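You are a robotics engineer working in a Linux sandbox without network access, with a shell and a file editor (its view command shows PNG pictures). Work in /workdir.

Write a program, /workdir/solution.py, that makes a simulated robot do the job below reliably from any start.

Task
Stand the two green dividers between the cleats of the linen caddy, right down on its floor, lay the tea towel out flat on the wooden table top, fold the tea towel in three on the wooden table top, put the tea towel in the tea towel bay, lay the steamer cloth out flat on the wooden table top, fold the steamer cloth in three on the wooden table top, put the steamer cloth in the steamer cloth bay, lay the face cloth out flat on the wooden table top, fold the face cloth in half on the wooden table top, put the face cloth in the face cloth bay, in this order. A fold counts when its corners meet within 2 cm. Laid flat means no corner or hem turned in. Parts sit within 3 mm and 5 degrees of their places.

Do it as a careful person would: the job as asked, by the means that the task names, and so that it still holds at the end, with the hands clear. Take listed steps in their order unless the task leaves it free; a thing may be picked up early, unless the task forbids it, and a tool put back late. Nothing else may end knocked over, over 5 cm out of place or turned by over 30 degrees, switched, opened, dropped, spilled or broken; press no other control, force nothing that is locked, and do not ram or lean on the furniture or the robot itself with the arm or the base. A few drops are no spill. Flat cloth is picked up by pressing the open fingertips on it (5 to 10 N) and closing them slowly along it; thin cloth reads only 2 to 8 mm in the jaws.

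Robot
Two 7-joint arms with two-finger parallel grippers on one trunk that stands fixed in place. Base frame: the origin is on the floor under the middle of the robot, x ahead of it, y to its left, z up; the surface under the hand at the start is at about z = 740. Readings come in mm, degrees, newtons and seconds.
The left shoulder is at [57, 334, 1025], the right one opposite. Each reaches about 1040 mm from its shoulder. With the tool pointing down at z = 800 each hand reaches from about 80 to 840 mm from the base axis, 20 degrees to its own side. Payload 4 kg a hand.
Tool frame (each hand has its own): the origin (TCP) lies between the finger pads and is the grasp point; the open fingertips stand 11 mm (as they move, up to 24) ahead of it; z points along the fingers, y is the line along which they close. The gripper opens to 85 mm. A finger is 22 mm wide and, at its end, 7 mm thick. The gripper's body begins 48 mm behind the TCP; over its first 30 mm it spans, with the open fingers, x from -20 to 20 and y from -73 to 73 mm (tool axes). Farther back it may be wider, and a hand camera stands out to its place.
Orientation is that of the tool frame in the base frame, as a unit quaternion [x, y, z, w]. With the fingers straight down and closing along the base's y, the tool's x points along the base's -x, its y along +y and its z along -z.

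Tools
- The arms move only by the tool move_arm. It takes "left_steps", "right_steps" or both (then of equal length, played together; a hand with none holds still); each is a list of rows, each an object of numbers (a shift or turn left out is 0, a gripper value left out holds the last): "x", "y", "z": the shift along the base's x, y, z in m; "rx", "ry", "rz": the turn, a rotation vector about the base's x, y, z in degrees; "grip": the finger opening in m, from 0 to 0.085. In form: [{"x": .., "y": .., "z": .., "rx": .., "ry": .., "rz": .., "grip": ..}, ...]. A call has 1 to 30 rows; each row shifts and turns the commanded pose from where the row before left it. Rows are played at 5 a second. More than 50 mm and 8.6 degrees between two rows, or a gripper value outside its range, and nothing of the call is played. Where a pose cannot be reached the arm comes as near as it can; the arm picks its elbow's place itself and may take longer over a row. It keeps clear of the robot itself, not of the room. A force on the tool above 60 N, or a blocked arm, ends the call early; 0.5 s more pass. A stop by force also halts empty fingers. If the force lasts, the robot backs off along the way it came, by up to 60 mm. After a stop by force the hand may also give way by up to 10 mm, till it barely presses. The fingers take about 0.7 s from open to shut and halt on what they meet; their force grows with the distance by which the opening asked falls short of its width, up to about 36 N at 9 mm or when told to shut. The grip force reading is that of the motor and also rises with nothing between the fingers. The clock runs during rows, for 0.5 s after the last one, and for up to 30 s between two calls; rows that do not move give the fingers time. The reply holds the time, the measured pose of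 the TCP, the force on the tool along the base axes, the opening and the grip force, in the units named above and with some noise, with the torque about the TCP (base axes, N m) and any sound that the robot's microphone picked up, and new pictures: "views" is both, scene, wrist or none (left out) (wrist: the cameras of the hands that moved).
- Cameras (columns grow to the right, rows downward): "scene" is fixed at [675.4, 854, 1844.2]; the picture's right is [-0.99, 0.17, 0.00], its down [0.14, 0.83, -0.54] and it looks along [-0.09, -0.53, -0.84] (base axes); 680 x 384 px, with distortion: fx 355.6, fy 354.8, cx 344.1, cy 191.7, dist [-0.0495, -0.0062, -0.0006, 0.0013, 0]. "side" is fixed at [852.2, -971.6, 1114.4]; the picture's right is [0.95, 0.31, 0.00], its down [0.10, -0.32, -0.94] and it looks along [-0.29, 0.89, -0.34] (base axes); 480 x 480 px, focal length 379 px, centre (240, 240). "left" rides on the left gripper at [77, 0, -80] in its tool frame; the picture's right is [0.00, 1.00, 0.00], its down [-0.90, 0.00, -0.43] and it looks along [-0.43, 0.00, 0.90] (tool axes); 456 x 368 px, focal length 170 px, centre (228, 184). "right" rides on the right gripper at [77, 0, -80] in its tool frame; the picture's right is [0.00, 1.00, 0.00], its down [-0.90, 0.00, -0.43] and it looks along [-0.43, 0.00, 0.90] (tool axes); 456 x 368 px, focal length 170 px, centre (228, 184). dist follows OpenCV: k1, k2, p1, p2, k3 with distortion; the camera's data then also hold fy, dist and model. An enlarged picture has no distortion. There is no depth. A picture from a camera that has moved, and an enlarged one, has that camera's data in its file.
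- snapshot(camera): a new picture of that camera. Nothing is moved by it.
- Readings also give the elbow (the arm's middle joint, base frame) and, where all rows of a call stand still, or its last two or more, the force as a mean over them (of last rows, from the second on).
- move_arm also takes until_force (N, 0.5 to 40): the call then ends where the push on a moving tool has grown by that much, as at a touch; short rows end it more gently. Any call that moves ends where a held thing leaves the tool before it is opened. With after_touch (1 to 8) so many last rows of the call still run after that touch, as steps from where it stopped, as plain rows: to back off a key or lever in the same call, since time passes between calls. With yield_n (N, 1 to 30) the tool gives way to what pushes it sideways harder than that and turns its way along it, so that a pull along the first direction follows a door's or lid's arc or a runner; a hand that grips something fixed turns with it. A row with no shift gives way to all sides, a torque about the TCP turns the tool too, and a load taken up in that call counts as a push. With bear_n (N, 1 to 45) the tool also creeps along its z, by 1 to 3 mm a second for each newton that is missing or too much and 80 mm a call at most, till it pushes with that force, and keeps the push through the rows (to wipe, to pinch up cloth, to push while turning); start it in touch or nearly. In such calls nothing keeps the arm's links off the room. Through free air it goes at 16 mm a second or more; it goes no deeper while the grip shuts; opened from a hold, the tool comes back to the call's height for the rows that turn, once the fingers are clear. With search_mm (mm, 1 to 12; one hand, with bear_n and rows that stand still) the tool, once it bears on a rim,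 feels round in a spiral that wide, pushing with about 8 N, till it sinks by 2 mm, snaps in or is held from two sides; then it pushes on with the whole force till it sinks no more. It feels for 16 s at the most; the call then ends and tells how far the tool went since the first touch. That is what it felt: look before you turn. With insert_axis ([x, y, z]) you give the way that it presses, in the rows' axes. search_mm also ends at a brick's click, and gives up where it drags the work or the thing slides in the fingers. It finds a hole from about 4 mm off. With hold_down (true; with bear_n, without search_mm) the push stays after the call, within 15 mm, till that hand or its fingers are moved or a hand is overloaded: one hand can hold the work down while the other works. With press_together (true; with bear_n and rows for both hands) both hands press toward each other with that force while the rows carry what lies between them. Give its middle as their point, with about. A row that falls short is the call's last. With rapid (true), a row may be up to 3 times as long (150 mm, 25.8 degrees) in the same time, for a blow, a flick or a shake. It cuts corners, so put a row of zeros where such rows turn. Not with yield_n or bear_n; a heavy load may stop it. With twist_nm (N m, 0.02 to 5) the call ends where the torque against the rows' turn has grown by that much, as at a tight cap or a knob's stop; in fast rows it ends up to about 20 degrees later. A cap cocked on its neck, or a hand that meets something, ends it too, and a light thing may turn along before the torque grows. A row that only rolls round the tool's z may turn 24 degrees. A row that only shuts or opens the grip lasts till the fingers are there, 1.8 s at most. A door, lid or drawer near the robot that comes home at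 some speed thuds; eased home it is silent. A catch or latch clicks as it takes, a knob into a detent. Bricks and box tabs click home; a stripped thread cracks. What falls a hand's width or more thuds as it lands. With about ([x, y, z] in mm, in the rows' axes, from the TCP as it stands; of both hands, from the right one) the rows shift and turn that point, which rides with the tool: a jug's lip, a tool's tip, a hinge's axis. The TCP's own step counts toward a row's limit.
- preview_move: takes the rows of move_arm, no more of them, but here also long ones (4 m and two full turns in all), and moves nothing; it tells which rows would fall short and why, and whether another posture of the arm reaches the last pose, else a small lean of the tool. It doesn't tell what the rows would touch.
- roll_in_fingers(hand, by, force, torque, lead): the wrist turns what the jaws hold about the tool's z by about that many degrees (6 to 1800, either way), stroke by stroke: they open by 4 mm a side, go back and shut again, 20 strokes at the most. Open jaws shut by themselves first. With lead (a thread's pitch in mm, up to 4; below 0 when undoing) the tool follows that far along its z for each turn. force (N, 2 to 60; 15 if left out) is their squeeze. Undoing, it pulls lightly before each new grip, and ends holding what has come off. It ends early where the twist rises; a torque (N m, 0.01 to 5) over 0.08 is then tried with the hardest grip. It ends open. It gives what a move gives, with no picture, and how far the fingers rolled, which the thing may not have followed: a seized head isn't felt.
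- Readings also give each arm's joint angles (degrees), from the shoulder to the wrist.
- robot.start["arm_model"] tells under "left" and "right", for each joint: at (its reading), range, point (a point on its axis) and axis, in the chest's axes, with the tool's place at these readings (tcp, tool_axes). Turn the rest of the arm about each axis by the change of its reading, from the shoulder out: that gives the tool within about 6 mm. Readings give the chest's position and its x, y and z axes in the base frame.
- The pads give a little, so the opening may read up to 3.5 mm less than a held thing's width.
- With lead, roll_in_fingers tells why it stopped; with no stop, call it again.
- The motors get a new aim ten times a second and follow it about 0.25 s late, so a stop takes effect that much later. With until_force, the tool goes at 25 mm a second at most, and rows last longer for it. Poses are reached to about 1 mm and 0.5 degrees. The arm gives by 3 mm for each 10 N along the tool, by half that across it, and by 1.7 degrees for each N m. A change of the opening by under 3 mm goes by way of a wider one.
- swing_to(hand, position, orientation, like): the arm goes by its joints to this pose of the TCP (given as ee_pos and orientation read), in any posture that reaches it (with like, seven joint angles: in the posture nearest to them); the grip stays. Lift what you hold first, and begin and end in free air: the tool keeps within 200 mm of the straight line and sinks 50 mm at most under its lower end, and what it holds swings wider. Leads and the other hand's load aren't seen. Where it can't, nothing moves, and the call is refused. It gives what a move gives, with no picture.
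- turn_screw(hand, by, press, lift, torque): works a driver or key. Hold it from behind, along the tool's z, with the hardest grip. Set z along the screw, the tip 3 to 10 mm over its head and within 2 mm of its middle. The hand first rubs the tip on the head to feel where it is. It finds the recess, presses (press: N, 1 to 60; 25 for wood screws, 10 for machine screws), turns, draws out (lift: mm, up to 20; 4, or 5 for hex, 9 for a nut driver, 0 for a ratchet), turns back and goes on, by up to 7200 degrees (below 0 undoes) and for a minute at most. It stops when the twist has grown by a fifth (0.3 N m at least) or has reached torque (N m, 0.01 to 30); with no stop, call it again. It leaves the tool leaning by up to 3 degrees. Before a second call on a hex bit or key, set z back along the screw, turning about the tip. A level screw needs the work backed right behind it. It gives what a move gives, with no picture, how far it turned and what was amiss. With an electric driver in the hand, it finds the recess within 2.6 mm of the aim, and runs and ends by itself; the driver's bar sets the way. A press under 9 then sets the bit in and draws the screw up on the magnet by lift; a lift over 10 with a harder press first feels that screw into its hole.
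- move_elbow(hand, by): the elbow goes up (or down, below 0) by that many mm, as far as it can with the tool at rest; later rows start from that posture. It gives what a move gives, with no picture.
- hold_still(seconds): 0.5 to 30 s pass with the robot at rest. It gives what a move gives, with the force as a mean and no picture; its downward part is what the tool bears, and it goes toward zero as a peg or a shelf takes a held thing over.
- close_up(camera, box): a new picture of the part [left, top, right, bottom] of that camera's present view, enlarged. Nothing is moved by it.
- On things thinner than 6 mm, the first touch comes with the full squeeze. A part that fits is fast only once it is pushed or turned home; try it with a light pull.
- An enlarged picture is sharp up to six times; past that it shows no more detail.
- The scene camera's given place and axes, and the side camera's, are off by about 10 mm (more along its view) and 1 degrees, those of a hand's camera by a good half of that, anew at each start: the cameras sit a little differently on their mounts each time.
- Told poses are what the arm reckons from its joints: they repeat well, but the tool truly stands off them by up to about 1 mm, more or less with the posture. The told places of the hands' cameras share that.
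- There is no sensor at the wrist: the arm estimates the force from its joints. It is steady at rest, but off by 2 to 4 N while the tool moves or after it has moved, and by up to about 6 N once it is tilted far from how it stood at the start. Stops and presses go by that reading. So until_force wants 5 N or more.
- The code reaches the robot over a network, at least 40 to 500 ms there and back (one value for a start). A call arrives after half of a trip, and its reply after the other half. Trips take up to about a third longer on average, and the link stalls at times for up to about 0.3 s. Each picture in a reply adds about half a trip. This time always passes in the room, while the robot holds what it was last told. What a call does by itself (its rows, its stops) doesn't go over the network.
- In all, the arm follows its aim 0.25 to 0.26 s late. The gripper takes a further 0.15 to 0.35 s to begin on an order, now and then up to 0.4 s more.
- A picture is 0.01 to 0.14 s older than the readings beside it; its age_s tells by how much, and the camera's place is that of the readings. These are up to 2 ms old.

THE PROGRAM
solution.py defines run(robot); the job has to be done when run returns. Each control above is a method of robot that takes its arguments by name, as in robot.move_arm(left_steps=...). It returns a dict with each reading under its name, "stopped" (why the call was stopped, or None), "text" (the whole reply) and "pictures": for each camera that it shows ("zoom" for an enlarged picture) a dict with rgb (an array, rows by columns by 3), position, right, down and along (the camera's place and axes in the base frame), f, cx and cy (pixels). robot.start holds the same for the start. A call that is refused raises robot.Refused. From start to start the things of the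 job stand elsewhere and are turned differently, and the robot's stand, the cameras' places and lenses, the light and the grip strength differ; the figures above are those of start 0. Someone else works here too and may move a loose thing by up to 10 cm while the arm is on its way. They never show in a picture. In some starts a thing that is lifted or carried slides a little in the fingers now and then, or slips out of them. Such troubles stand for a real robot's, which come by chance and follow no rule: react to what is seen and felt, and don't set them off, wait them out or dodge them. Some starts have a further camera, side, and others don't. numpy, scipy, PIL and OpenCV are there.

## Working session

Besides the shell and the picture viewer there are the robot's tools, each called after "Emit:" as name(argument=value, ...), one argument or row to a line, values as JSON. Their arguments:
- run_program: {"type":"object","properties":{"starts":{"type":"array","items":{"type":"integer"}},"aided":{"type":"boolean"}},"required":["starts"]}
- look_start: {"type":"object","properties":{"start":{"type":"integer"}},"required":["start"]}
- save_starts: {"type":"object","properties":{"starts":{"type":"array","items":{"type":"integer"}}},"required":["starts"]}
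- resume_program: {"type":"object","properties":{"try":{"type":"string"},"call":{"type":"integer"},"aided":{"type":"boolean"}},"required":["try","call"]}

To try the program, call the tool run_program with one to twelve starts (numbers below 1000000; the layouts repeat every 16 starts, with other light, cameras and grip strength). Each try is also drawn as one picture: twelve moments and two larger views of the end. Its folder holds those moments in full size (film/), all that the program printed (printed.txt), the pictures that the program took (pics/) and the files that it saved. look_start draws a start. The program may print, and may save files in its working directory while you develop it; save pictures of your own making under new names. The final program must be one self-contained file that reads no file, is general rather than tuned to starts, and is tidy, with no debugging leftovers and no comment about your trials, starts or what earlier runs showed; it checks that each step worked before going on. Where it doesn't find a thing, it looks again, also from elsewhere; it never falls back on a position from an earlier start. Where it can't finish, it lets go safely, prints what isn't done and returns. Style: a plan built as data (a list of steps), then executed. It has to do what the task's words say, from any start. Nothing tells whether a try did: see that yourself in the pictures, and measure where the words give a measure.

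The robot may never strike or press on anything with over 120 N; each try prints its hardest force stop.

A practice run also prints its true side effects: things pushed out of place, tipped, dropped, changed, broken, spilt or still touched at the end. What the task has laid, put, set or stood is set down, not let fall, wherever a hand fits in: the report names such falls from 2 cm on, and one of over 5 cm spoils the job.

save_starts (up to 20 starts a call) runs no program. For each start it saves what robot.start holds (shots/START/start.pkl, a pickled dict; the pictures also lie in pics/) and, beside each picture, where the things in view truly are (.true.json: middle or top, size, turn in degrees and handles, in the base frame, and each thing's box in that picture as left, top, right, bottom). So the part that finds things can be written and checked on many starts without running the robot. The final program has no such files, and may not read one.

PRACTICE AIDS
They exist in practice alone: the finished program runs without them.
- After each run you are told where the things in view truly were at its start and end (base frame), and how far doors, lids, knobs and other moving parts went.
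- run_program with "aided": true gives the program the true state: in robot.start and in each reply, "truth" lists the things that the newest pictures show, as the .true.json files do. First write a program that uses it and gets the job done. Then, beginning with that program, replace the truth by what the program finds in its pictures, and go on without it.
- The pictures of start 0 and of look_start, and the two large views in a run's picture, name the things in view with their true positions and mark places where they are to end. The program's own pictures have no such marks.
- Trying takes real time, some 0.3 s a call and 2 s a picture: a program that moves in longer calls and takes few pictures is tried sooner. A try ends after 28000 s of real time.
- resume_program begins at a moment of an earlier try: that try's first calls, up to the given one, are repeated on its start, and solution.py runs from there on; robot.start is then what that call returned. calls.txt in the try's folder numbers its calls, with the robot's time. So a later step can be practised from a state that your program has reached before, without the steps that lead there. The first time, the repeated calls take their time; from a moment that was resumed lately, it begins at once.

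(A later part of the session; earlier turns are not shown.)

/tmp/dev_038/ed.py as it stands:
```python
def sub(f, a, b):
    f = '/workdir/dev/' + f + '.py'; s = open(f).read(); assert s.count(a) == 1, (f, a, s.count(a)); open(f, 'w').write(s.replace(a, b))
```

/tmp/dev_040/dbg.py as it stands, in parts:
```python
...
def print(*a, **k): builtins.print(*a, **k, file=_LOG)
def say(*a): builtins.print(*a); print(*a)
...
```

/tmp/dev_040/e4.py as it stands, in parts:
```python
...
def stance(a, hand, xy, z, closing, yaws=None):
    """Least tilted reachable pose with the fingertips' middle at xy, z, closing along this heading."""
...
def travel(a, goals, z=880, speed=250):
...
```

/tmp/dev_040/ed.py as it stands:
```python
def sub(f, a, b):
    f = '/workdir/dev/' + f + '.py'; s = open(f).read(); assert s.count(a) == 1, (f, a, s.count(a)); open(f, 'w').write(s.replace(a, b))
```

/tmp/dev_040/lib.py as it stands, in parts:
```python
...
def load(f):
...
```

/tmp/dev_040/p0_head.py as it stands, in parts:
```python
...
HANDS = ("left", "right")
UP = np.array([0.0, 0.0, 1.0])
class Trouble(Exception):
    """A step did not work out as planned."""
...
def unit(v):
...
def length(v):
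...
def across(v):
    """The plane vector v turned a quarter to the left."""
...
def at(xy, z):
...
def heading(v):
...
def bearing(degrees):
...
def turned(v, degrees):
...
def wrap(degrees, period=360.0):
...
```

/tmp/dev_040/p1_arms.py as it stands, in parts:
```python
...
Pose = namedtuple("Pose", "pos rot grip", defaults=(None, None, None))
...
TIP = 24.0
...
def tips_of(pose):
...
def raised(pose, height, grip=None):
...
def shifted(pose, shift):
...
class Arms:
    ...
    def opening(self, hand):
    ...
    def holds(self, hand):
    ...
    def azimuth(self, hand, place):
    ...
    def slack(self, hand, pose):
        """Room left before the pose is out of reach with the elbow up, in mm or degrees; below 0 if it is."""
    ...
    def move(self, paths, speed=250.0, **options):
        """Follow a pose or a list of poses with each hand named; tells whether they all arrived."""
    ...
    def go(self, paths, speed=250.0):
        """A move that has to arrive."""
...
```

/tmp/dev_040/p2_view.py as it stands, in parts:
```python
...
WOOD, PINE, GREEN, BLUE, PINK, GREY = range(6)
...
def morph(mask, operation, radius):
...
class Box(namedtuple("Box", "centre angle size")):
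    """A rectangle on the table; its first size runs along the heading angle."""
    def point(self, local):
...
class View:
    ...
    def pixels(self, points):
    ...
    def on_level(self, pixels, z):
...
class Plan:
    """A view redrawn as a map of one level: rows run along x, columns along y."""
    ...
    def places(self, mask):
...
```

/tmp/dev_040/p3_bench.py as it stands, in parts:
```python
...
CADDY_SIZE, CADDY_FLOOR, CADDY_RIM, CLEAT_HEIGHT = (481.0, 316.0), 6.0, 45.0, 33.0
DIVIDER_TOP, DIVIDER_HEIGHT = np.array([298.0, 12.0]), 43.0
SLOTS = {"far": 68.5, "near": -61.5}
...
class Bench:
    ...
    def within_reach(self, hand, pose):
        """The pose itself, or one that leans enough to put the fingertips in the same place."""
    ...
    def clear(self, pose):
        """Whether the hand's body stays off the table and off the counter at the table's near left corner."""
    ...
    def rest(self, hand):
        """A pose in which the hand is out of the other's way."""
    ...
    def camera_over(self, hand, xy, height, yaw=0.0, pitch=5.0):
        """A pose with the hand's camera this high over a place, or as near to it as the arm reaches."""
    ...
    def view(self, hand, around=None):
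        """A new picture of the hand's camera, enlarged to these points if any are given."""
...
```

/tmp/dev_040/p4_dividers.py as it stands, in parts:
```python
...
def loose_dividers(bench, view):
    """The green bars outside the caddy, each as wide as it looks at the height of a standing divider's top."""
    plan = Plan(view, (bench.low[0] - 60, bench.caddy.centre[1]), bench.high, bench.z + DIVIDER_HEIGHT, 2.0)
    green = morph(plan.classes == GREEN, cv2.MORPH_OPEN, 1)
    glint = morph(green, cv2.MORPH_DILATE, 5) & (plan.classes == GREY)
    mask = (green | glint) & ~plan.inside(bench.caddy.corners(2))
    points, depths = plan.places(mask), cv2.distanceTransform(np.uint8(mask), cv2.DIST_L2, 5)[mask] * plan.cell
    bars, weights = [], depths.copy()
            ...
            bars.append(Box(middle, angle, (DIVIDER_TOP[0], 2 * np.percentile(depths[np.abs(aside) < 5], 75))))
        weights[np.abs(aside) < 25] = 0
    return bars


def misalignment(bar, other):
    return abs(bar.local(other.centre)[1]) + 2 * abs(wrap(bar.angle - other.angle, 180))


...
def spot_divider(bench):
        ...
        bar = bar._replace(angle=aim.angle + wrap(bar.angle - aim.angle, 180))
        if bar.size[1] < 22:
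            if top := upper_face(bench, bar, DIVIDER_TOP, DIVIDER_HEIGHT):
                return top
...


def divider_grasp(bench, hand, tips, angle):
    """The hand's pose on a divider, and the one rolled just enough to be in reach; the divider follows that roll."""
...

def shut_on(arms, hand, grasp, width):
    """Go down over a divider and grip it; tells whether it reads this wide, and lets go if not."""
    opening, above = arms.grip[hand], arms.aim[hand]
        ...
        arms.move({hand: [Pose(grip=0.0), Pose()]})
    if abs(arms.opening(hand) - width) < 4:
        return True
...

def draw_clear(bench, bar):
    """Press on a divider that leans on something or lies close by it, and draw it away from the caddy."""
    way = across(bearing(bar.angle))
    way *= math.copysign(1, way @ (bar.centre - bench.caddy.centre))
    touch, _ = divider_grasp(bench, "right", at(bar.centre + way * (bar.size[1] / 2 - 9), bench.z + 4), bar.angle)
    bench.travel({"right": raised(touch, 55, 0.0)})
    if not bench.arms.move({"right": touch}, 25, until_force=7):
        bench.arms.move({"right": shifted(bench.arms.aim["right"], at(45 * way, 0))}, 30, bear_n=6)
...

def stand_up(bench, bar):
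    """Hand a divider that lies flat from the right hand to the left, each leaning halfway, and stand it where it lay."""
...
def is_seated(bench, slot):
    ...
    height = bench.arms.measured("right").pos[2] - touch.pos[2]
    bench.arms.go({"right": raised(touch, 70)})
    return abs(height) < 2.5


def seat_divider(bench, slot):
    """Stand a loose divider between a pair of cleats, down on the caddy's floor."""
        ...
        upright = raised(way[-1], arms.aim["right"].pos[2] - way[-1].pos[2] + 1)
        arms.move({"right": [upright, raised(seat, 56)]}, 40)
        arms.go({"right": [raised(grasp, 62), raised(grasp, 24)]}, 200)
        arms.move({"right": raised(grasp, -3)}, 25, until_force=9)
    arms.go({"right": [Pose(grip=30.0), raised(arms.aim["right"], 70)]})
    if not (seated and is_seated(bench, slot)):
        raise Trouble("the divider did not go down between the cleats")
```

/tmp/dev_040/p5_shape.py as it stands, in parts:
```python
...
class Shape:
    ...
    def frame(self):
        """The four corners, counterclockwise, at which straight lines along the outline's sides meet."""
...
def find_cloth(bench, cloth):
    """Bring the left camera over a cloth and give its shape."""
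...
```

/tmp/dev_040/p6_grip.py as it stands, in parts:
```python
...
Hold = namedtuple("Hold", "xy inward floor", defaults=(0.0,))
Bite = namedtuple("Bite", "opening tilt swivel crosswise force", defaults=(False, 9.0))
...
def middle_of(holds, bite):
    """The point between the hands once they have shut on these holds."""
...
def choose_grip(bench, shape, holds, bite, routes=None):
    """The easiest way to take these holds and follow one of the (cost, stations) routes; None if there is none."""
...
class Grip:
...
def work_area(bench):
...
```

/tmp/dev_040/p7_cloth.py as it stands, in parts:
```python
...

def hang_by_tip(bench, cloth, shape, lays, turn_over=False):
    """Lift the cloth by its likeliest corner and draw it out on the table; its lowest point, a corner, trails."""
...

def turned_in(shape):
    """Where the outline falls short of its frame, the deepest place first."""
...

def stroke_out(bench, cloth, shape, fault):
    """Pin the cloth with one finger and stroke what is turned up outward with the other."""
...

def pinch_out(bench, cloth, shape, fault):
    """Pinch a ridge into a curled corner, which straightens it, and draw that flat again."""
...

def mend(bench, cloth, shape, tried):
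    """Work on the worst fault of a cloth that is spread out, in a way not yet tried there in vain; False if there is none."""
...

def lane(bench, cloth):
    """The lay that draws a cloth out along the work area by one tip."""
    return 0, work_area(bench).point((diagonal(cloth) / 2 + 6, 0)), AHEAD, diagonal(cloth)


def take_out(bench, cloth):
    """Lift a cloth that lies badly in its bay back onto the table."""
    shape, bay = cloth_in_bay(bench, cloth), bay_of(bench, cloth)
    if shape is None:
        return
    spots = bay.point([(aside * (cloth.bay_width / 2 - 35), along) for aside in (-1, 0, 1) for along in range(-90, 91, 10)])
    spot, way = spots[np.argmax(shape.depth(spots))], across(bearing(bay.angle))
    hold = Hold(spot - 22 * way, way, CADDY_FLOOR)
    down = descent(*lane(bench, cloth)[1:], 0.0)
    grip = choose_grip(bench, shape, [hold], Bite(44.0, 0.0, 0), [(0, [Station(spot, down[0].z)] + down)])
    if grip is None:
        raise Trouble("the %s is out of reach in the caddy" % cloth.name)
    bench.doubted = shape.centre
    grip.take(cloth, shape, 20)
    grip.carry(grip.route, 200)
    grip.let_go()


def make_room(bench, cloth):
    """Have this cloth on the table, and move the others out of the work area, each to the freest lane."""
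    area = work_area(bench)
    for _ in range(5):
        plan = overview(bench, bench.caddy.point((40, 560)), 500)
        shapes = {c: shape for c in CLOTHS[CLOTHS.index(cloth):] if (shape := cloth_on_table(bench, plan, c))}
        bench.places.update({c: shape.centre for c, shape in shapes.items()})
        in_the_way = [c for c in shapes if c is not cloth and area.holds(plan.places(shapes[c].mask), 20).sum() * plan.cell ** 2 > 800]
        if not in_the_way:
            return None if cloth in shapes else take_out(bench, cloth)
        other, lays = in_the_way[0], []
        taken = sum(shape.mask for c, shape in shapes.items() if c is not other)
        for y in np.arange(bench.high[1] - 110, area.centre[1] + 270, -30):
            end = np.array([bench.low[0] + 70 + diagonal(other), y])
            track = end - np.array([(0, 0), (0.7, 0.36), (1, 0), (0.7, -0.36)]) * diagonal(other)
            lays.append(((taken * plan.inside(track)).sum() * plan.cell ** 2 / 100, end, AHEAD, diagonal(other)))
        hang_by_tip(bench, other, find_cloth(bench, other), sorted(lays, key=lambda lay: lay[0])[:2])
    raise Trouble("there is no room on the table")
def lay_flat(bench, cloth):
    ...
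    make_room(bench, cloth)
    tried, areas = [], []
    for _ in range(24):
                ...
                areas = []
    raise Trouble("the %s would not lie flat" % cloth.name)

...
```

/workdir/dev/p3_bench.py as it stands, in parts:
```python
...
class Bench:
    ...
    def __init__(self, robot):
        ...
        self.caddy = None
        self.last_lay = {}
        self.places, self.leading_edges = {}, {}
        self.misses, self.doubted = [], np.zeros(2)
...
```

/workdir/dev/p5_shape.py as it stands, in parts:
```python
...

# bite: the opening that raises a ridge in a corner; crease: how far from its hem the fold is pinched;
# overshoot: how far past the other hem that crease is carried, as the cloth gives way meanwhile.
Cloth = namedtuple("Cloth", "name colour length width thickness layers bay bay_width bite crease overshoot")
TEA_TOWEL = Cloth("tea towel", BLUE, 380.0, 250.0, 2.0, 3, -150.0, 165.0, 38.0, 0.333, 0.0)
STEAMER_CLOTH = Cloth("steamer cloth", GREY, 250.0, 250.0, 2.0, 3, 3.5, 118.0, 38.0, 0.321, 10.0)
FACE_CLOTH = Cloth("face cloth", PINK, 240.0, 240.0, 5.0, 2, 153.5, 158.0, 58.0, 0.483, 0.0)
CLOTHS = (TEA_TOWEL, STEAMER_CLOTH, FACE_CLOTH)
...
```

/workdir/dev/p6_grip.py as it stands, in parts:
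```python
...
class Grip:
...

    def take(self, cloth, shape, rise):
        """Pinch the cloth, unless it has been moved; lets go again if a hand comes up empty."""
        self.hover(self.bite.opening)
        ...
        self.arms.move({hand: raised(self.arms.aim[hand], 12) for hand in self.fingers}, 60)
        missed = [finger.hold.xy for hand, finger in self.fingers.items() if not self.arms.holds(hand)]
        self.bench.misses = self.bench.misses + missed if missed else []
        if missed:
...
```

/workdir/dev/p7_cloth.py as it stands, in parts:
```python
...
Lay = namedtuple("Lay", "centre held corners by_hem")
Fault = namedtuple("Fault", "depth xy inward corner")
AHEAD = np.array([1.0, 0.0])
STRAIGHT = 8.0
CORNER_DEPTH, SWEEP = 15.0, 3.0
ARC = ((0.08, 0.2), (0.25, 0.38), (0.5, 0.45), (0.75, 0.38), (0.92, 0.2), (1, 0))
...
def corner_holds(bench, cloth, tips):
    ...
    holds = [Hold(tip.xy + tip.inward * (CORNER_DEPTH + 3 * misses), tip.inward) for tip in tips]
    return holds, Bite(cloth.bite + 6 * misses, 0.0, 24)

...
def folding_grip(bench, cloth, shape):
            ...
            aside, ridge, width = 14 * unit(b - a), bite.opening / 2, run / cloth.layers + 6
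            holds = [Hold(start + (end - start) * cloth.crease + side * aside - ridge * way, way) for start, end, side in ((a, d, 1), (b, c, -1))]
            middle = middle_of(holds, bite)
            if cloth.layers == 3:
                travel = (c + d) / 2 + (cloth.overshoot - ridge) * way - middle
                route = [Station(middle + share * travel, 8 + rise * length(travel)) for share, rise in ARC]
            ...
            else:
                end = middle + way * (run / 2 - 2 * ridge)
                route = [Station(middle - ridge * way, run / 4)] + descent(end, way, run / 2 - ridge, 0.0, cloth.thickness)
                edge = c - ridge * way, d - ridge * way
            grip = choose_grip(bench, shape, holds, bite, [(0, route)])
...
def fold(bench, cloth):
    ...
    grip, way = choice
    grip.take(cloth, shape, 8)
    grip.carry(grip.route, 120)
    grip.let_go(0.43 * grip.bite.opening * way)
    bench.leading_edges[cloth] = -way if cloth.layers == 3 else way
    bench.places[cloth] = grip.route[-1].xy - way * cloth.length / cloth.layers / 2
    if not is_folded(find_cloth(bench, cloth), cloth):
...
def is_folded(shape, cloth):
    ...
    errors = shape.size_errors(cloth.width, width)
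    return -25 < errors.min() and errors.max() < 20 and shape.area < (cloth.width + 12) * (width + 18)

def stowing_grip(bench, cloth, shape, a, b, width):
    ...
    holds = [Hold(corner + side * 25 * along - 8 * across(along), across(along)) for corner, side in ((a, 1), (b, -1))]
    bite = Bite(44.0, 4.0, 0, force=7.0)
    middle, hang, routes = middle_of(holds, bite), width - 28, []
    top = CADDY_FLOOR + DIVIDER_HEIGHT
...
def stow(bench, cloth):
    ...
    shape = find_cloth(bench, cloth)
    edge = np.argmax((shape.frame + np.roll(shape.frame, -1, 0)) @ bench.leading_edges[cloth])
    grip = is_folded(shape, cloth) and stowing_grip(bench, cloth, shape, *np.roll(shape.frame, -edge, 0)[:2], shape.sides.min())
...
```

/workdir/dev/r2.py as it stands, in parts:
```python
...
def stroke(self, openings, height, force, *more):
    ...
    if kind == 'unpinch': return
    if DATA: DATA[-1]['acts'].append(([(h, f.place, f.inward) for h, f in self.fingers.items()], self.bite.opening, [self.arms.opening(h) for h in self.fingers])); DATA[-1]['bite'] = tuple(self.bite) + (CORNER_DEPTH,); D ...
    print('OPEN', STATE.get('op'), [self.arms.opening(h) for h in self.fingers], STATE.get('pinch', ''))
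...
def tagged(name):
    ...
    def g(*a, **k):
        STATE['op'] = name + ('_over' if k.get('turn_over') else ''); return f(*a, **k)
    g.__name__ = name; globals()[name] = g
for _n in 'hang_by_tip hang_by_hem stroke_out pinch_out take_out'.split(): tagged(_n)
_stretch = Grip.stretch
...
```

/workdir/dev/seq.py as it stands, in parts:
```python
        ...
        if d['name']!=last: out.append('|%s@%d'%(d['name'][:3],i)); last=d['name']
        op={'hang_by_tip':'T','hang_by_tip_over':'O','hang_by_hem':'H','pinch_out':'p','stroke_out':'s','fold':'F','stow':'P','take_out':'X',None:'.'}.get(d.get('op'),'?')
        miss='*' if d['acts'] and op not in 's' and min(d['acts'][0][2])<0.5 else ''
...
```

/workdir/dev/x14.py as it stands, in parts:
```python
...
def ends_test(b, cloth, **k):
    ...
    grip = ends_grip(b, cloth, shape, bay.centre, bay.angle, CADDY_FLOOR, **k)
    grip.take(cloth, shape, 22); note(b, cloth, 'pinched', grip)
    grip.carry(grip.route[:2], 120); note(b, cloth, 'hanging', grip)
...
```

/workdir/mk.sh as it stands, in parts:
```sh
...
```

```bash
cd /workdir; python3 - <<'E'
exec(open('/workdir/dev/ed.py').read())
# cloth constants
sub('p5_shape', '''# bite: the opening that raises a ridge in a corner; crease: how far from its hem the fold is pinched;
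# overshoot: how far past the other hem that crease is carried, as the cloth gives way meanwhile.
Cloth = namedtuple("Cloth", "name colour length width thickness layers bay bay_width bite crease overshoot")
TEA_TOWEL = Cloth("tea towel", BLUE, 380.0, 250.0, 2.0, 3, -150.0, 165.0, 38.0, 0.333, 0.0)
STEAMER_CLOTH = Cloth("steamer cloth", GREY, 250.0, 250.0, 2.0, 3, 3.5, 118.0, 38.0, 0.321, 10.0)
FACE_CLOTH = Cloth("face cloth", PINK, 240.0, 240.0, 5.0, 2, 153.5, 158.0, 58.0, 0.483, 0.0)''',
'''# bay: where its bay lies along the caddy; bite: the opening of the fingers that raises a ridge in a corner.
Cloth = namedtuple("Cloth", "name colour length width thickness layers bay bay_width bite")
TEA_TOWEL = Cloth("tea towel", BLUE, 380.0, 250.0, 2.0, 3, -150.0, 165.0, 38.0)
STEAMER_CLOTH = Cloth("steamer cloth", GREY, 250.0, 250.0, 2.0, 3, 3.5, 118.0, 38.0)
FACE_CLOTH = Cloth("face cloth", PINK, 240.0, 240.0, 5.0, 2, 153.5, 158.0, 46.0)''')
sub('p7_cloth', 'Bite(cloth.bite + 6 * misses, 0.0, 24)', 'Bite(cloth.bite * (1 + misses / 6), 0.0, 24)')
sub('p7_cloth', '''holds = [Hold(start + (end - start) * cloth.crease + side * aside - ridge * way, way) for start, end, side in ((a, d, 1), (b, c, -1))]''',
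 '''holds = [Hold(start + (end - start) / cloth.layers + side * aside - (ridge + 3) * way, way) for start, end, side in ((a, d, 1), (b, c, -1))]''')
sub('p7_cloth', '(cloth.overshoot - ridge) * way', '(OVERSHOOT - ridge) * way')
sub('p7_cloth', 'CORNER_DEPTH, SWEEP = 15.0, 3.0', 'CORNER_DEPTH, SWEEP, OVERSHOOT = 15.0, 3.0, 5.0')
sub('p7_cloth', 'descent(end, way, run / 2 - ridge, 0.0, cloth.thickness)', 'descent(end, way, run / 2 - ridge, 0.0, cloth.thickness, 45.0)')
sub('p7_cloth', 'end = middle + way * (run / 2 - 2 * ridge)', 'end = middle + way * (run / 2 - 2 * ridge + 15)')
sub('p7_cloth', 'edge = c - ridge * way, d - ridge * way', 'edge = c + (15 - ridge) * way, d + (15 - ridge) * way')
sub('p7_cloth', 'Bite(44.0, 4.0, 0, force=7.0)', 'Bite(48.0, 8.0, 0, force=7.0)')
sub('p7_cloth', 'width - 28, []', 'width - 32, []')
sub('p7_cloth', '''    grip.take(cloth, shape, 8)
    grip.carry(grip.route, 120)
    grip.let_go(0.43 * grip.bite.opening * way)
    bench.leading_edges[cloth] = -way if cloth.layers == 3 else way
''', '''    grip.take(cloth, shape, 8)
    bench.folds[cloth] = Fold(-way if cloth.layers == 3 else way, min(map(bench.arms.opening, HANDS)))
    grip.carry(grip.route, 120)
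    grip.let_go(0.43 * grip.bite.opening * way)
''')
sub('p7_cloth', 'bench.leading_edges[cloth])', 'bench.folds[cloth].leading)')
sub('p7_cloth', 'grip.take(cloth, shape, 22)', '''top_layer_only = min(bench.folds[cloth].two_plies, 2.4) + 0.6
    grip.take(cloth, shape, 22, top_layer_only if len(bench.misses) < 3 else 0.0)''')
sub('p7_cloth', 'Fault = namedtuple', 'Fold = namedtuple("Fold", "leading two_plies")\nFault = namedtuple')
sub('p3_bench', 'self.places, self.leading_edges = {}, {}', 'self.places, self.folds, self.seated = {}, {}, set()')
sub('p6_grip', '''    def take(self, cloth, shape, rise):
        """Pinch the cloth, unless it has been moved; lets go again if a hand comes up empty."""''', '''    def take(self, cloth, shape, rise, least=0.0):
        """Pinch the cloth, unless it has been moved; lets go again if a hand comes up empty or holds less than the least."""''')
sub('p6_grip', 'if not self.arms.holds(hand)]\n', 'if not self.arms.holds(hand) or self.arms.opening(hand) < least]\n')
sub('p7_cloth', 'shape.area < (cloth.width + 12) * (width + 18)', 'shape.area < (cloth.width + 12) * (width + 20)')

# dividers
sub('p4_dividers', '''    """The green bars outside the caddy, each as wide as it looks at the height of a standing divider's top."""
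    plan = Plan(view, (bench.low[0] - 60, bench.caddy.centre[1]), bench.high, bench.z + DIVIDER_HEIGHT, 2.0)
    green = morph(plan.classes == GREEN, cv2.MORPH_OPEN, 1)
    glint = morph(green, cv2.MORPH_DILATE, 5) & (plan.classes == GREY)
    mask = (green | glint) & ~plan.inside(bench.caddy.corners(2))
''', '''    """The green bars not yet seated, each as wide as it looks at the height of a standing divider's top; those in the caddy first."""
    plan = Plan(view, (bench.low[0] - 60, bench.caddy.centre[1] - 240), bench.high, bench.z + DIVIDER_HEIGHT, 2.0)
    green = morph(plan.classes == GREEN, cv2.MORPH_OPEN, 1)
    for slot in bench.seated:
        foot = Box(bench.caddy.point((SLOTS[slot], 0)), bench.caddy.angle + 90, DIVIDER_TOP).corners(6)
        corners = [at(xy, bench.z + CADDY_FLOOR + height) for xy in foot for height in (0, DIVIDER_HEIGHT)]
        green &= ~plan.inside(cv2.convexHull(np.float32(view.on_level(view.pixels(corners), plan.z)))[:, 0])
    mask = green | morph(green, cv2.MORPH_DILATE, 5) & (plan.classes == GREY) & ~plan.inside(bench.caddy.corners(2))
''')
sub('p4_dividers', '''        weights[np.abs(aside) < 25] = 0
    return bars
''', '''        weights[np.abs(aside) < 25] = 0
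    return sorted(bars, key=lambda bar: not is_in_caddy(bench, bar))


def is_in_caddy(bench, bar):
    return bool(bench.caddy.holds(bar.point([(-110, 0), (0, 0), (110, 0)]), -4).any())
''')
sub('p4_dividers', '''        if bar.size[1] < 22:
            if top''', '''        if is_in_caddy(bench, bar):
            bars = [lift_out(bench, bar)]
        elif bar.size[1] < 22:
            if top''')
sub('p4_dividers', '''def shut_on(arms, hand, grasp, width):
    """Go down over a divider and grip it; tells whether it reads this wide, and lets go if not."""''', '''def shut_on(arms, hand, grasp, *widths):
    """Go down over a divider and grip it; tells whether it reads one of these widths, and lets go if not."""''')
sub('p4_dividers', 'if abs(arms.opening(hand) - width) < 4:', 'if any(abs(arms.opening(hand) - width) < 4 for width in widths):')
sub('p4_dividers', '''    """Press on a divider that leans on something or lies close by it, and draw it away from the caddy."""
    way = across(bearing(bar.angle))
    way *= math.copysign(1, way @ (bar.centre - bench.caddy.centre))
    touch, _ = divider_grasp(bench, "right", at(bar.centre + way * (bar.size[1] / 2 - 9), bench.z + 4), bar.angle)
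    bench.travel({"right": raised(touch, 55, 0.0)})
''', '''    """Press on a divider that leaves no room for the fingers, and draw it away from the caddy's walls."""
    way, inside = across(bearing(bar.angle)), bench.caddy.holds(bar.centre, -10)
    way *= math.copysign(1, way @ (bar.centre - bench.caddy.centre)) * (-1 if inside else 1)
    touch, _ = divider_grasp(bench, "right", at(bar.centre + way * (bar.size[1] / 2 - 9), bench.z + 4), bar.angle)
    bench.travel({"right": raised(touch, 70, 0.0)})
''')
sub('p4_dividers', '''def stand_up(bench, bar):''', '''def set_aside(bench, rot, angle):
    """Set a held divider down on a bare stretch of table and give its place; it points along this angle with the hand turned so."""
    arms, rot = bench.arms, Rotation.from_euler("z", bench.caddy.angle - angle, degrees=True) * rot
    bench.travel({"left": bench.camera_over("left", bench.caddy.point((0, 440)), 450)})
    plan = Plan(bench.view("left"), bench.low, bench.high, bench.z, 3.0)
    bench.travel({"left": bench.rest("left")})
    options = []
    for aside, along in itertools.product(range(220, 440, 20), (-40, -100, 20)):
        spot = Box(bench.caddy.point((along, aside)), bench.caddy.angle, DIVIDER_TOP)
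        pose = Pose(at(spot.centre, bench.z) - TIP * rot.apply(UP), rot)
        bare = (plan.inside(spot.corners(40)) & (plan.classes == WOOD)).sum() * plan.cell ** 2 / np.prod(DIVIDER_TOP + 80)
        options.append((min(100 * bare, 99) + min(arms.slack("right", raised(pose, 100)), 0), spot, pose))
    _, spot, pose = max(options, key=lambda option: option[0])
    arms.go({"right": [raised(pose, 100), raised(pose, 45)]}, 200)
    arms.move({"right": raised(pose, -3)}, 25, until_force=9)
    arms.go({"right": [Pose(grip=arms.opening("right") + 18), raised(arms.aim["right"], 70)]})
    return spot


def lift_out(bench, bar):
    """Feel for a divider that has fallen into the caddy and take it back to the table; gives where it is then."""
    arms = bench.arms
    floor, _ = divider_grasp(bench, "right", at(bar.centre, bench.z + CADDY_FLOOR), bar.angle)
    bench.travel({"right": raised(floor, 95, 0.0)})
    arms.move({"right": floor}, 25, until_force=6)
    height = arms.aim["right"].pos[2] - floor.pos[2]
    arms.go({"right": [raised(floor, height + 25), Pose(grip=min(bar.size[1] + 20, 64.0))]})
    if not shut_on(arms, "right", raised(floor, max(height - 14, 1)), DIVIDER_TOP[1], DIVIDER_HEIGHT):
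        draw_clear(bench, bar)
        return bar
    arms.go({"right": raised(floor, height + 85)}, 100)
    return set_aside(bench, floor.rot, bar.angle)


def stand_up(bench, bar):''')
sub('p4_dividers', '''    bench.arms.go({"right": raised(touch, 70)})
    return abs(height) < 2.5
''', '''    bench.arms.go({"right": raised(touch, 70)})
    if abs(height) < 2.5:
        bench.seated.add(slot)
    return slot in bench.seated
''')
sub('p4_dividers', '''        arms.move({"right": [upright, raised(seat, 56)]}, 40)
        arms.go({"right": [raised(grasp, 62), raised(grasp, 24)]}, 200)
        arms.move({"right": raised(grasp, -3)}, 25, until_force=9)
    arms.go({"right": [Pose(grip=30.0), raised(arms.aim["right"], 70)]})
''', '''        arms.move({"right": [upright, raised(seat, 66)]}, 40)
        set_aside(bench, level.rot, top.angle)
    else:
        arms.go({"right": [Pose(grip=30.0), raised(arms.aim["right"], 70)]})
''')
E
grep -n "is_seated" -A6 dev/p4_dividers.py | sed -n 1,14p; cat dev/x12.py | head -30; grep -n "^LOOK [5-7] " -B2 runs/038_start37/log.txt | cut -c1-100; python3 - <<'E'
import pickle
print([d['n'] for d in pickle.load(open('/workdir/runs/038_start37/looks.pkl','rb'))][:12])
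E
```

```text
218:def is_seated(bench, slot):
219-    """Whether a divider shows in this slot from wall to wall and, pressed on its top, proves to stand on the floor."""
220-    view, z = bench.search_caddy(LABELS), bench.z + CADDY_FLOOR + DIVIDER_HEIGHT
221-    for end in (-1, 1):
222-        if green_share(view, [at(bench.caddy.point((SLOTS[slot] + aside, end * along)), z) for along in range(70, 145, 6) for aside in (-2, 2)]) < 0.4:
223-            return False
224-    touch = bench.stance("right", at(bench.caddy.point((SLOTS[slot], 0)), z), bench.caddy.angle, 0.0, level=True)
--
237:    if is_seated(bench, slot):
238-        return
239-    top, level, grasp = pick_divider(bench)
240-    turn = Rotation.from_euler("z", bench.caddy.angle + math.copysign(90, top.angle + 30) - top.angle, degrees=True)
241-    floor = at(bench.caddy.point((SLOTS[slot], 0)), bench.z + CADDY_FLOOR)
242-    seat = Pose(floor + turn.apply(level.pos - at(top.centre, bench.z)), turn * level.rot)
@guarded
def run(robot):
    b, cloth = resumed(robot, '038/49', 8)
    bite_test(b, cloth, V(1, 0), [(25, 44., 8, 4., 7.), (25, 50., 8, 9., 7.), (50, 60., 8, 7., 7.)])
157-  #165 t=343.8 real=1085 move_arm 2  L [418.3, 266.6, 829.8] F[-0.3, 0.7, 0.0] o48.4/0 j[15, 27,
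158-  #166 t=348.2 real=1094 move_arm 18  L [511.4, 151.2, 1124.2] F[0.3, -0.7, -0.7] o85.2/0 j[21, 
159:LOOK 5 lay_flat steamer cloth area 0.60 sides [113. 235. 258. 249.] fault 26 [[605, 176, 754], [
--
178-  #183 t=381.5 real=1209 move_arm 2  L [631.2, 258.2, 829.3] F[0.8, -1.6, -1.6] o48.4/0 j[6, 48,
179-  #184 t=384.6 real=1214 move_arm 10  L [493.6, 144.5, 1123.4] F[-0.5, -0.3, 1.5] o85.2/0 j[24, 
180:LOOK 6 lay_flat steamer cloth area 0.96 sides [248. 253. 249. 237.] fault 25 [[644, 22, 742], [6
--
187-  #191 t=397.9 real=1245 move_arm 2  L [422.1, 58.7, 813.3] F[-0.2, -0.1, -1.7] o74.8/0 j[28, 37
188-  #192 t=400.3 real=1249 move_arm 8  L [504.5, 151.2, 1123.7] F[1.2, 0.4, 0.5] o84.8/0 j[23, 20,
189:LOOK 7 lay_flat steamer cloth area 0.95 sides [247. 255. 249. 235.] fault 23 [[644, 22, 742], [6
[78, 95, 113, 131, 150, 168, 186, 194, 211, 219, 236, 244]
```

```bash
cd /workdir; cat > dev/x15.py <<'E'
def hem_grip(b, cloth, shape, flip=False, flat=0.0):
    fault = turned_in(shape)[0]
    k = int(np.argmin(np.linalg.norm(shape.frame - fault.xy, axis=1)))
    area, margin = work_area(b), 0.7 * inset(cloth)
    hang, near = cloth.length - margin, area.point((-0.15 * area.size[0] - 0.35 * cloth.length, 0))
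    lays = [(0, near + (margin + 14) * AHEAD, -AHEAD, hang), (10, near + (hang + flat) * AHEAD, AHEAD, hang)]
    best = None
    for i in (k + 1, k + 2):
        tips = [min(shape.tips, key=lambda t: length(t.xy - shape.frame[j % 4])) for j in (i, i + 1)]
        holds, bite = corner_holds(b, cloth, tips)
        routes = hang_routes(middle_of(holds, bite), across(unit(holds[1].xy - holds[0].xy)) * (-1 if flip else 1), lays)
        if flat:
            for _, r in routes:
                way = unit(r[-1].xy - r[4].xy)
                r[3] = r[4] = r[4]._replace(xy=r[4].xy - flat * way, z=hang + 6)
                r[5] = r[5]._replace(z=hang - 34, xy=r[5].xy + 20 * way)
        g = choose_grip(b, shape, holds, bite, routes)
        if g and (best is None or g.cost < best.cost): best = g
    return best, hang, margin
def look(b, cloth, tag):
    s = find_cloth(b, cloth); note(b, cloth, '%s fault %d sides %s' % (tag, turned_in(s)[0].depth, np.round(s.sides))); return s
def rub(b, cloth, shape, force, dist=45, start=8):
    f = turned_in(shape)[0]; p = f.xy + f.inward * (f.depth + start)
    hand = 'left' if p[1] > 100 else 'right'
    pose = b.stance(hand, at(p, b.z), b.arms.azimuth(hand, p) + wrap(heading(f.inward) - b.arms.azimuth(hand, p), 180), 0.0, level=True)
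    b.travel({h: b.rest(h) for h in HANDS} | {hand: raised(pose, 40, 0.0)})
    b.arms.move({hand: raised(pose, 8)}, 100); b.arms.move({hand: [Pose()] * 6}, bear_n=force)
    b.arms.move({hand: shifted(b.arms.aim[hand], at(dist * f.inward, 0))}, 30, bear_n=force)
    b.arms.move({hand: raised(b.arms.aim[hand], 70)})
def relay(b, cloth, shape, flip=False, flat=0.0):
    grip, hang, margin = hem_grip(b, cloth, shape, flip, flat)
    grip.take(cloth, shape, 35); grip.carry(grip.route[:4], 250)
    span = grip.stretch(grip.route[3], cloth.length - 2 * margin + 25)
    note(b, cloth, 'hanging at %s' % np.round(grip.route[3].xy))
    down = [s._replace(span=span) for s in grip.route[4:]]
    if not flip: return lay_down(b, cloth, grip, down, hang, [True, True], True)
    grip.carry(down, 200); way = unit(down[-1].xy - down[0].xy); note(b, cloth, 'down', grip)
    grip.let_go(10 * way); b.places[cloth] = down[-1].xy - way * 100
E
cat > dev/x12.py <<'E'
@guarded
def run(robot):
    b, cloth = resumed(robot, '038/37', 6)
    s = look(b, cloth, 'start')
    rub(b, cloth, s, 5); s = look(b, cloth, 'rub')
    if turned_in(s)[0].depth > 14:
        relay(b, cloth, s, flat=110.); s = look(b, cloth, 'flat')
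    if turned_in(s)[0].depth > 14:
        relay(b, cloth, s, flip=True); s = look(b, cloth, 'flip')
        for _ in range(4):
            f = turned_in(s)[0]
            if f.depth < 8: break
            stroke_out(b, cloth, s, f); s = look(b, cloth, 'stroke')
E
./mk.sh r2 rs x14 x15 x12
```

```text
1849 solution.py
```

Emit:
resume_program(
  try="038_start37",
  call=184,
  aided=true,
)

```text
start 37: the program ran to its end; ended at 485 s after 61 calls; force stops 0; side effects: none; picture: runs/041_start37/film.png
truly, at the start (base frame, mm): caddy divider middle [547.0, 46.0, 761.0], turned -5.0 degrees; caddy divider middle [498.0, -22.0, 761.0], turned -3.0 degrees; tea towel middle [363.0, 430.0, 756.0], its own corners [[322.0, 560.0, 759.0], [284.0, 508.0, 744.0], [470.0, 331.0, 748.0], [470.0, 354.0, 741.0]], 26% lying open; wooden table top top [601.0, 200.0, 740.0], turned -90.0 degrees; tea towel bay top [384.0, -210.0, 746.0], turned -90.0 degrees; steamer cloth middle [640.0, 528.0, 758.0], its own corners [[587.0, 549.0, 741.0], [645.0, 464.0, 741.0], [691.0, 495.0, 741.0], [610.0, 642.0, 741.0]], 29% lying open; steamer cloth bay top [538.0, -210.0, 746.0], turned -90.0 degrees; face cloth middle [668.0, 241.0, 757.0], its own corners [[565.0, 260.0, 743.0], [632.0, 195.0, 751.0], [805.0, 211.0, 743.0], [634.0, 334.0, 744.0]], 39% lying open; face cloth bay top [688.0, -210.0, 746.0], turned -90.0 degrees; orange t-shirt middle [405.0, -594.0, 777.0], its own corners (two of the hem, then the upper outer ends) [[335.0, -596.0, 747.0], [396.0, -597.0, 746.0], [435.0, -691.0, 746.0], [348.0, -516.0, 751.0]], the middle of its top edge [490.0, -593.0, 748.0], 19% lying open; washing basket middle [503.0, -605.0, 777.0], turned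 -90.0 degrees; orange t-shirt middle [607.0, -613.0, 778.0], its own corners (two of the hem, then the upper outer ends) [[591.0, -656.0, 746.0], [594.0, -590.0, 746.0], [590.0, -523.0, 746.0], [646.0, -671.0, 746.0]], the middle of its top edge [611.0, -576.0, 793.0], 18% lying open; linen caddy middle [534.0, -210.0, 762.0], turned -90.0 degrees
truly, at the end (base frame, mm): caddy divider middle [599.0, -210.0, 767.0], turned 90.0 degrees; caddy divider middle [469.0, -209.0, 767.0], turned 90.0 degrees; tea towel middle [363.0, 430.0, 756.0], its own corners [[322.0, 560.0, 759.0], [284.0, 508.0, 744.0], [470.0, 331.0, 748.0], [470.0, 354.0, 741.0]], 26% lying open; wooden table top top [601.0, 200.0, 740.0], turned -90.0 degrees; tea towel bay top [380.0, -210.0, 746.0], turned -90.0 degrees; steamer cloth middle [508.0, 140.0, 744.0], its own corners [[464.0, 30.0, 743.0], [458.0, 252.0, 741.0], [629.0, 255.0, 741.0], [606.0, 12.0, 751.0]], 73% lying open; steamer cloth bay top [533.0, -210.0, 746.0], turned -90.0 degrees; face cloth middle [598.0, 697.0, 756.0], its own corners [[623.0, 561.0, 743.0], [683.0, 670.0, 754.0], [506.0, 794.0, 749.0], [504.0, 672.0, 745.0]], 41% lying open; face cloth bay top [683.0, -209.0, 746.0], turned -90.0 degrees; linen caddy middle [530.0, -210.0, 762.0], turned -90.0 degrees; orange t-shirt middle [405.0, -594.0, 777.0], its own corners (two of the hem, then the upper outer ends) [[335.0, -596.0, 747.0], [396.0, -597.0, 746.0], [435.0, -691.0, 746.0], [348.0, -516.0, 751.0]], the middle of its top edge [490.0, -593.0, 748.0], 19% lying open; washing basket middle [503.0, -605.0, 777.0], turned -90.0 degrees; orange t-shirt middle [607.0, -613.0, 778.0], its own corners (two of the hem, then the upper outer ends) [[591.0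, -656.0, 746.0], [594.0, -590.0, 746.0], [590.0, -523.0, 746.0], [646.0, -671.0, 746.0]], the middle of its top edge [611.0, -576.0, 793.0], 18% lying open
start fault 24 sides [247. 254. 250. 237.] [[644,22,742],[648,274,744],[408,273,746],[434,76,741]] [217, 252, 240, 199] 
rub fault 39 sides [246. 257. 250. 221.] [[642,22,742],[648,274,744],[408,272,746],[464,96,742]] [193, 252, 240, 185] 
hanging at [350. 144.] [[352,30,946],[364,247,947],[321,267,766],[330,49,784]] [165, 217, 187, 219] 
flat fault 27 sides [251. 256. 247. 242.] [[758,21,742],[761,270,744],[516,272,746],[547,75,741]] [218, 249, 245, 199] 
hanging at [704. 144.] [[710,45,955],[716,244,951],[687,266,770],[711,58,792]] [164, 199, 185, 211] 
down [[456,43,742],[462,247,742],[632,254,741],[577,48,756]] [122, 204, 170, 214] [2.0, 2.0]
flip fault 28 sides [192. 248. 205. 246.] [[463,30,744],[458,252,741],[630,255,741],[577,48,756]] [116, 222, 172, 214] 
stroke fault 5 sides [189. 247. 204. 246.] [[464,30,743],[458,252,741],[629,255,741],[606,12,751]] [143, 222, 171, 244]
```

```bash
cd /workdir; S=260 H=190 python3 dev/looks.py 5 041/37
```

```text
(no output)
```

View /tmp/m.png

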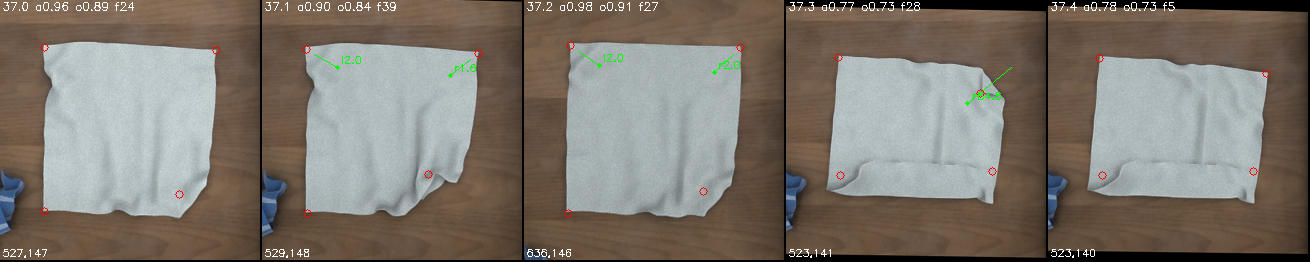

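```bash
cd /workdir; python3 - <<'E'
exec(open('/workdir/dev/ed.py').read())
s=open('/workdir/dev/p7_cloth.py').read()
a=s.index('def hang_by_tip'); b=s.index('def turned_in')
s=s[:a]+'''def lane(bench, cloth):
    """The lay that draws a cloth out along the work area by one tip."""
    return 0, work_area(bench).point((diagonal(cloth) / 2 + 6, 0)), AHEAD, diagonal(cloth)


def hem_lays(bench, cloth, margin):
    """The lays that draw a cloth out along the work area, held this far from a hem."""
    area, hang = work_area(bench), cloth.length - margin
    near = area.point((-0.15 * area.size[0] - 0.35 * cloth.length, 0))
    return [(0, near + (margin + 14) * AHEAD, -AHEAD, hang), (10, near + hang * AHEAD, AHEAD, hang)]


def hang_by_tip(bench, cloth, shape, lays=None, shunned=None):
    """Lift the cloth by its likeliest corner, far from the shunned places, and draw it out; its lowest point, a corner, trails."""
    likely, roles = cornerness(bench, cloth, shape)
    best = (-math.inf, None, 0.0)
    for k in np.argsort(-likely):
        tip = shape.tips[k]
        score = 150 * likely[k] + 0.2 * length(tip.xy - shape.centre) - 90 * (roles[k] == "held")
        score += 2 * min([130] + [length(tip.xy - xy) for xy in shunned or ()])
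        if score > best[0]:
            (hold,), bite = corner_holds(bench, cloth, [tip])
            routes = [(cost + abs(skew) / 2, route) for skew in (0, 40, -40)
                      for cost, route in hang_routes(middle_of([hold], bite), turned(hold.inward, skew), lays or [lane(bench, cloth)])]
            grip = choose_grip(bench, shape, [hold], bite, routes)
            if grip and score - grip.cost > best[0]:
                best = (score - grip.cost, grip, likely[k])
    _, grip, corner = best
    if grip is None:
        raise Trouble("no tip of the %s is in reach" % cloth.name)
    grip.take(cloth, shape, 45)
    grip.carry(grip.route[:4], 250)
    lay_down(bench, cloth, grip, grip.route[4:], diagonal(cloth), [corner > 0.7], False)
    return True


def hang_by_side(bench, cloth, shape):
    """Lift the cloth by a tip that the last lay left at its side, so that its weight pulls the old creases open."""
    roles = cornerness(bench, cloth, shape)[1]
    return hang_by_tip(bench, cloth, shape, shunned=[tip.xy for tip, role in zip(shape.tips, roles) if role])


def hang_by_hem(bench, cloth, shape):
    """Lift the cloth by two tips of one hem, draw that taut and lay the cloth out; False if no such hem is in reach."""
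    likely, roles = cornerness(bench, cloth, shape)
    margin = 0.7 * inset(cloth)
    best = (-math.inf, None, ())
    for score, i, j in hem_candidates(shape, cloth, likely, roles)[:6]:
        if score > max(best[0], 1.9):
            holds, bite = corner_holds(bench, cloth, [shape.tips[i], shape.tips[j]])
            routes = hang_routes(middle_of(holds, bite), across(unit(holds[1].xy - holds[0].xy)), hem_lays(bench, cloth, margin))
            grip = choose_grip(bench, shape, holds, bite, routes)
            if grip and score - grip.cost / 300 > best[0]:
                best = (score - grip.cost / 300, grip, (i, j))
    _, grip, pair = best
    if grip is None:
        return False
    grip.take(cloth, shape, 35)
    grip.carry(grip.route[:4], 250)
    most = cloth.length - 2 * margin + 25
    span = grip.stretch(grip.route[3], most)
    aside = np.array([0.0, max(span + 2 * margin + 10 - work_area(bench).size[1], 0) / 2])
    down = [station._replace(xy=station.xy + aside, span=span) for station in grip.route[4:]]
    whole = min(abs(span + 2 * margin - side) for side in (cloth.width, cloth.length)) < 22
    corners = [whole or likely[k] > 0.7 for k in pair]
    lay_down(bench, cloth, grip, down if grip.paths(down) else grip.route[4:], cloth.length - margin, corners, span < most - 10)
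    return True


'''+s[b:]
a=s.index('def stroke_out'); b=s.index('def pinch_out')
s=s[:a]+'''def stroke_out(bench, cloth, shape, *faults):
    """Pin the cloth with one finger and stroke what is turned up outward with the other."""
    holds = [Hold(fault.xy - 6 * fault.inward, fault.inward) for fault in faults]
    grip = choose_grip(bench, shape, holds, Bite(min(2 * faults[0].depth + 26, 84.0), -1.5, 20))
    if grip:
        grip.hover(0.0)
        grip.stroke(np.linspace(0, grip.bite.opening, round(grip.bite.opening / 6)), 1 + cloth.thickness, 6)
        bench.arms.go({hand: bench.within_reach(hand, raised(bench.arms.aim[hand], 60)) for hand in grip.fingers})
    return bool(grip)


'''+s[b:]
a=s.index('def lane(bench, cloth):', s.index('def mend')); b=s.index('def take_out')
s=s[:a]+'''def turn_over(bench, cloth, shape):
    """Lay a spread cloth on its other face, so that what is tucked under comes up, and stroke out the hem it was held by."""
    fault, bite, grips = turned_in(shape)[0], Bite(cloth.bite, 0.0, 0), []
    strip = CORNER_DEPTH + bite.opening / 2
    for k in np.flatnonzero(shape.sides < cloth.width + 30):
        a, b = np.roll(shape.frame, -k, 0)[:2]
        along = unit(b - a)
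        if (fault.xy - a) @ across(along) > 60:
            holds = [Hold(corner + side * 18 * along + CORNER_DEPTH * across(along), across(along)) for corner, side in ((a, 1), (b, -1))]
            lays = [(cost, end + strip * way, way, hang) for cost, end, way, hang in hem_lays(bench, cloth, inset(cloth))]
            grips.append(choose_grip(bench, shape, holds, bite, hang_routes(middle_of(holds, bite), -across(along), lays)))
    grip = min(filter(None, grips), key=lambda grip: grip.cost, default=None)
    if grip is None:
        return False
    grip.take(cloth, shape, 15)
    grip.carry(grip.route, 200)
    way = unit(grip.route[-1].xy - grip.route[4].xy)
    hems = [Fault(strip, tips_of(bench.arms.aim[hand])[:2] + (strip - 4) * way, -way, False) for hand in HANDS]
    bench.places[cloth], bench.last_lay[cloth] = grip.route[-1].xy + way * (strip - cloth.length / 2), None
    grip.let_go(4 * way)
    stroke_out(bench, cloth, shape, *hems)
    return True


def next_moves(cloth, shape, history):
    """The ways to go on with a cloth that is not flat, the most promising first; history holds the last (move, shape before it)."""
    moves, areas = [move for move, _ in history], [before.area for _, before in history] + [shape.area]
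    depth = turned_in(shape)[0].depth if is_spread(shape, cloth, 20) else 0
    relaid = moves[-1:] == [hang_by_hem] and is_spread(history[-1][1], cloth, 20)
    if moves[-1:] != [turn_over] and depth >= (STRAIGHT if relaid else 16):
        return turn_over, hang_by_hem, hang_by_tip
    patience = 2 if moves[-2:] == [hang_by_tip] * 2 else 3
    stalled = len(moves) > patience and max(areas[-patience:]) < 1.03 * max(areas[1:-patience])
    return (hang_by_side,) if stalled else (hang_by_hem, hang_by_tip)


'''+s[b:]
a=s.index('    tried, areas = [], []'); b=s.index('    raise Trouble("the %s would not lie flat"')
s=s[:a]+'''    tried, history = [], bench.history.setdefault(cloth, [])
    for _ in range(24):
        shape = find_cloth(bench, cloth)
        if is_flat(shape, cloth) and folding_grip(bench, cloth, shape):
            history.clear()
            return
        if not mend(bench, cloth, shape, tried):
            move = next(move for move in next_moves(cloth, shape, history) if move(bench, cloth, shape))
            if move in (turn_over, hang_by_side):
                history.clear()
            history.append((move, shape))
            tried.clear()
'''+s[b:]
open('/workdir/dev/p7_cloth.py','w').write(s)
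sub('p3_bench','        self.last_lay = {}\n','        self.last_lay, self.history = {}, {}\n')
sub('r2',"'hang_by_tip hang_by_hem stroke_out pinch_out take_out'","'hang_by_tip hang_by_hem stroke_out pinch_out take_out turn_over'")
sub('r2',"STATE['op'] = name + ('_over' if k.get('turn_over') else '')","STATE['op'] = name + ('_side' if 'shunned' in k else '')")
sub('r2',"DATA[-1]['op'] = STATE.get('op')","DATA[-1].setdefault('op', STATE.get('op'))")
sub('seq',"'hang_by_tip_over':'O'","'hang_by_tip_over':'O','turn_over':'O','hang_by_tip_side':'S'")
E
cat > dev/x12.py <<'E'
@guarded
def run(robot):
    b, cloth = resumed(robot, '038/37', 6); b.seated = set(SLOTS)
    s = look(b, cloth, 'start')
    say(turn_over(b, cloth, s)); s = look(b, cloth, 'flip')
    globals()['make_room'] = lambda *a: None
    globals()['T_END'] = robot.start['clock'] + 190
    lay_flat(b, cloth); fold(b, cloth); note(b, cloth, 'folded')
    try: stow(b, cloth)
    except Trouble as e: say(e)
    note(b, cloth, 'stowed')
E
./mk.sh r2 rs x14 x15 x12
```

```text
1900 solution.py
```

Emit:
resume_program(
  try="038_start37",
  call=184,
  aided=true,
)

```text
start 37: the program ran to its end; ended at 588 s after 109 calls; force stops 0; side effects: none; picture: runs/042_start37/film.png
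truly, at the start (base frame, mm): caddy divider middle [547.0, 46.0, 761.0], turned -5.0 degrees; caddy divider middle [498.0, -22.0, 761.0], turned -3.0 degrees; tea towel middle [363.0, 430.0, 756.0], its own corners [[322.0, 560.0, 759.0], [284.0, 508.0, 744.0], [470.0, 331.0, 748.0], [470.0, 354.0, 741.0]], 26% lying open; wooden table top top [601.0, 200.0, 740.0], turned -90.0 degrees; tea towel bay top [384.0, -210.0, 746.0], turned -90.0 degrees; steamer cloth middle [640.0, 528.0, 758.0], its own corners [[587.0, 549.0, 741.0], [645.0, 464.0, 741.0], [691.0, 495.0, 741.0], [610.0, 642.0, 741.0]], 29% lying open; steamer cloth bay top [538.0, -210.0, 746.0], turned -90.0 degrees; face cloth middle [668.0, 241.0, 757.0], its own corners [[565.0, 260.0, 743.0], [632.0, 195.0, 751.0], [805.0, 211.0, 743.0], [634.0, 334.0, 744.0]], 39% lying open; face cloth bay top [688.0, -210.0, 746.0], turned -90.0 degrees; orange t-shirt middle [405.0, -594.0, 777.0], its own corners (two of the hem, then the upper outer ends) [[335.0, -596.0, 747.0], [396.0, -597.0, 746.0], [435.0, -691.0, 746.0], [348.0, -516.0, 751.0]], the middle of its top edge [490.0, -593.0, 748.0], 19% lying open; washing basket middle [503.0, -605.0, 777.0], turned -90.0 degrees; orange t-shirt middle [607.0, -613.0, 778.0], its own corners (two of the hem, then the upper outer ends) [[591.0, -656.0, 746.0], [594.0, -590.0, 746.0], [590.0, -523.0, 746.0], [646.0, -671.0, 746.0]], the middle of its top edge [611.0, -576.0, 793.0], 18% lying open; linen caddy middle [534.0, -210.0, 762.0], turned -90.0 degrees
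truly, at the end (base frame, mm): caddy divider middle [599.0, -210.0, 767.0], turned 90.0 degrees; caddy divider middle [469.0, -209.0, 767.0], turned 90.0 degrees; tea towel middle [363.0, 430.0, 756.0], its own corners [[322.0, 560.0, 759.0], [284.0, 508.0, 744.0], [470.0, 331.0, 748.0], [470.0, 354.0, 741.0]], 26% lying open; wooden table top top [601.0, 200.0, 740.0], turned -90.0 degrees; tea towel bay top [380.0, -210.0, 746.0], turned -90.0 degrees; steamer cloth middle [616.0, 150.0, 744.0], its own corners [[662.0, 29.0, 741.0], [646.0, 281.0, 741.0], [593.0, 277.0, 762.0], [588.0, 32.0, 753.0]], 33% lying open; steamer cloth bay top [533.0, -210.0, 746.0], turned -90.0 degrees; face cloth middle [598.0, 697.0, 756.0], its own corners [[623.0, 561.0, 743.0], [683.0, 670.0, 754.0], [506.0, 794.0, 749.0], [504.0, 672.0, 745.0]], 41% lying open; face cloth bay top [683.0, -209.0, 746.0], turned -90.0 degrees; linen caddy middle [530.0, -210.0, 762.0], turned -90.0 degrees
start fault 24 sides [247. 254. 250. 237.] [[644,22,742],[648,274,744],[408,273,746],[434,76,741]] [217, 252, 240, 199] 
True
flip fault 22 sides [215. 243. 233. 260.] [[439,26,742],[402,273,743],[616,278,741],[597,62,765]] [164, 250, 214, 218]
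```

```bash
cd /workdir; python3 dev/seq.py 042; grep -h "^NOTE" runs/042_start37/log.txt; S=220 H=190 python3 dev/looks.py 6 042/37
```

```text
37 |ste@0 89O 83. 83H 84H 93O 88H 97. 97H
NOTE grip [(2.0, 29), (2.0, 30)]
NOTE grip [(2.0, 22), (2.4, 23)]
NOTE grip [(1.6, 30), (1.2, 20)]
NOTE grip [(2.0, 21), (2.0, 30)]
NOTE grip [(2.0, 25), (2.0, 25)]
NOTE grip [(2.0, 30), (2.0, 30)]
```

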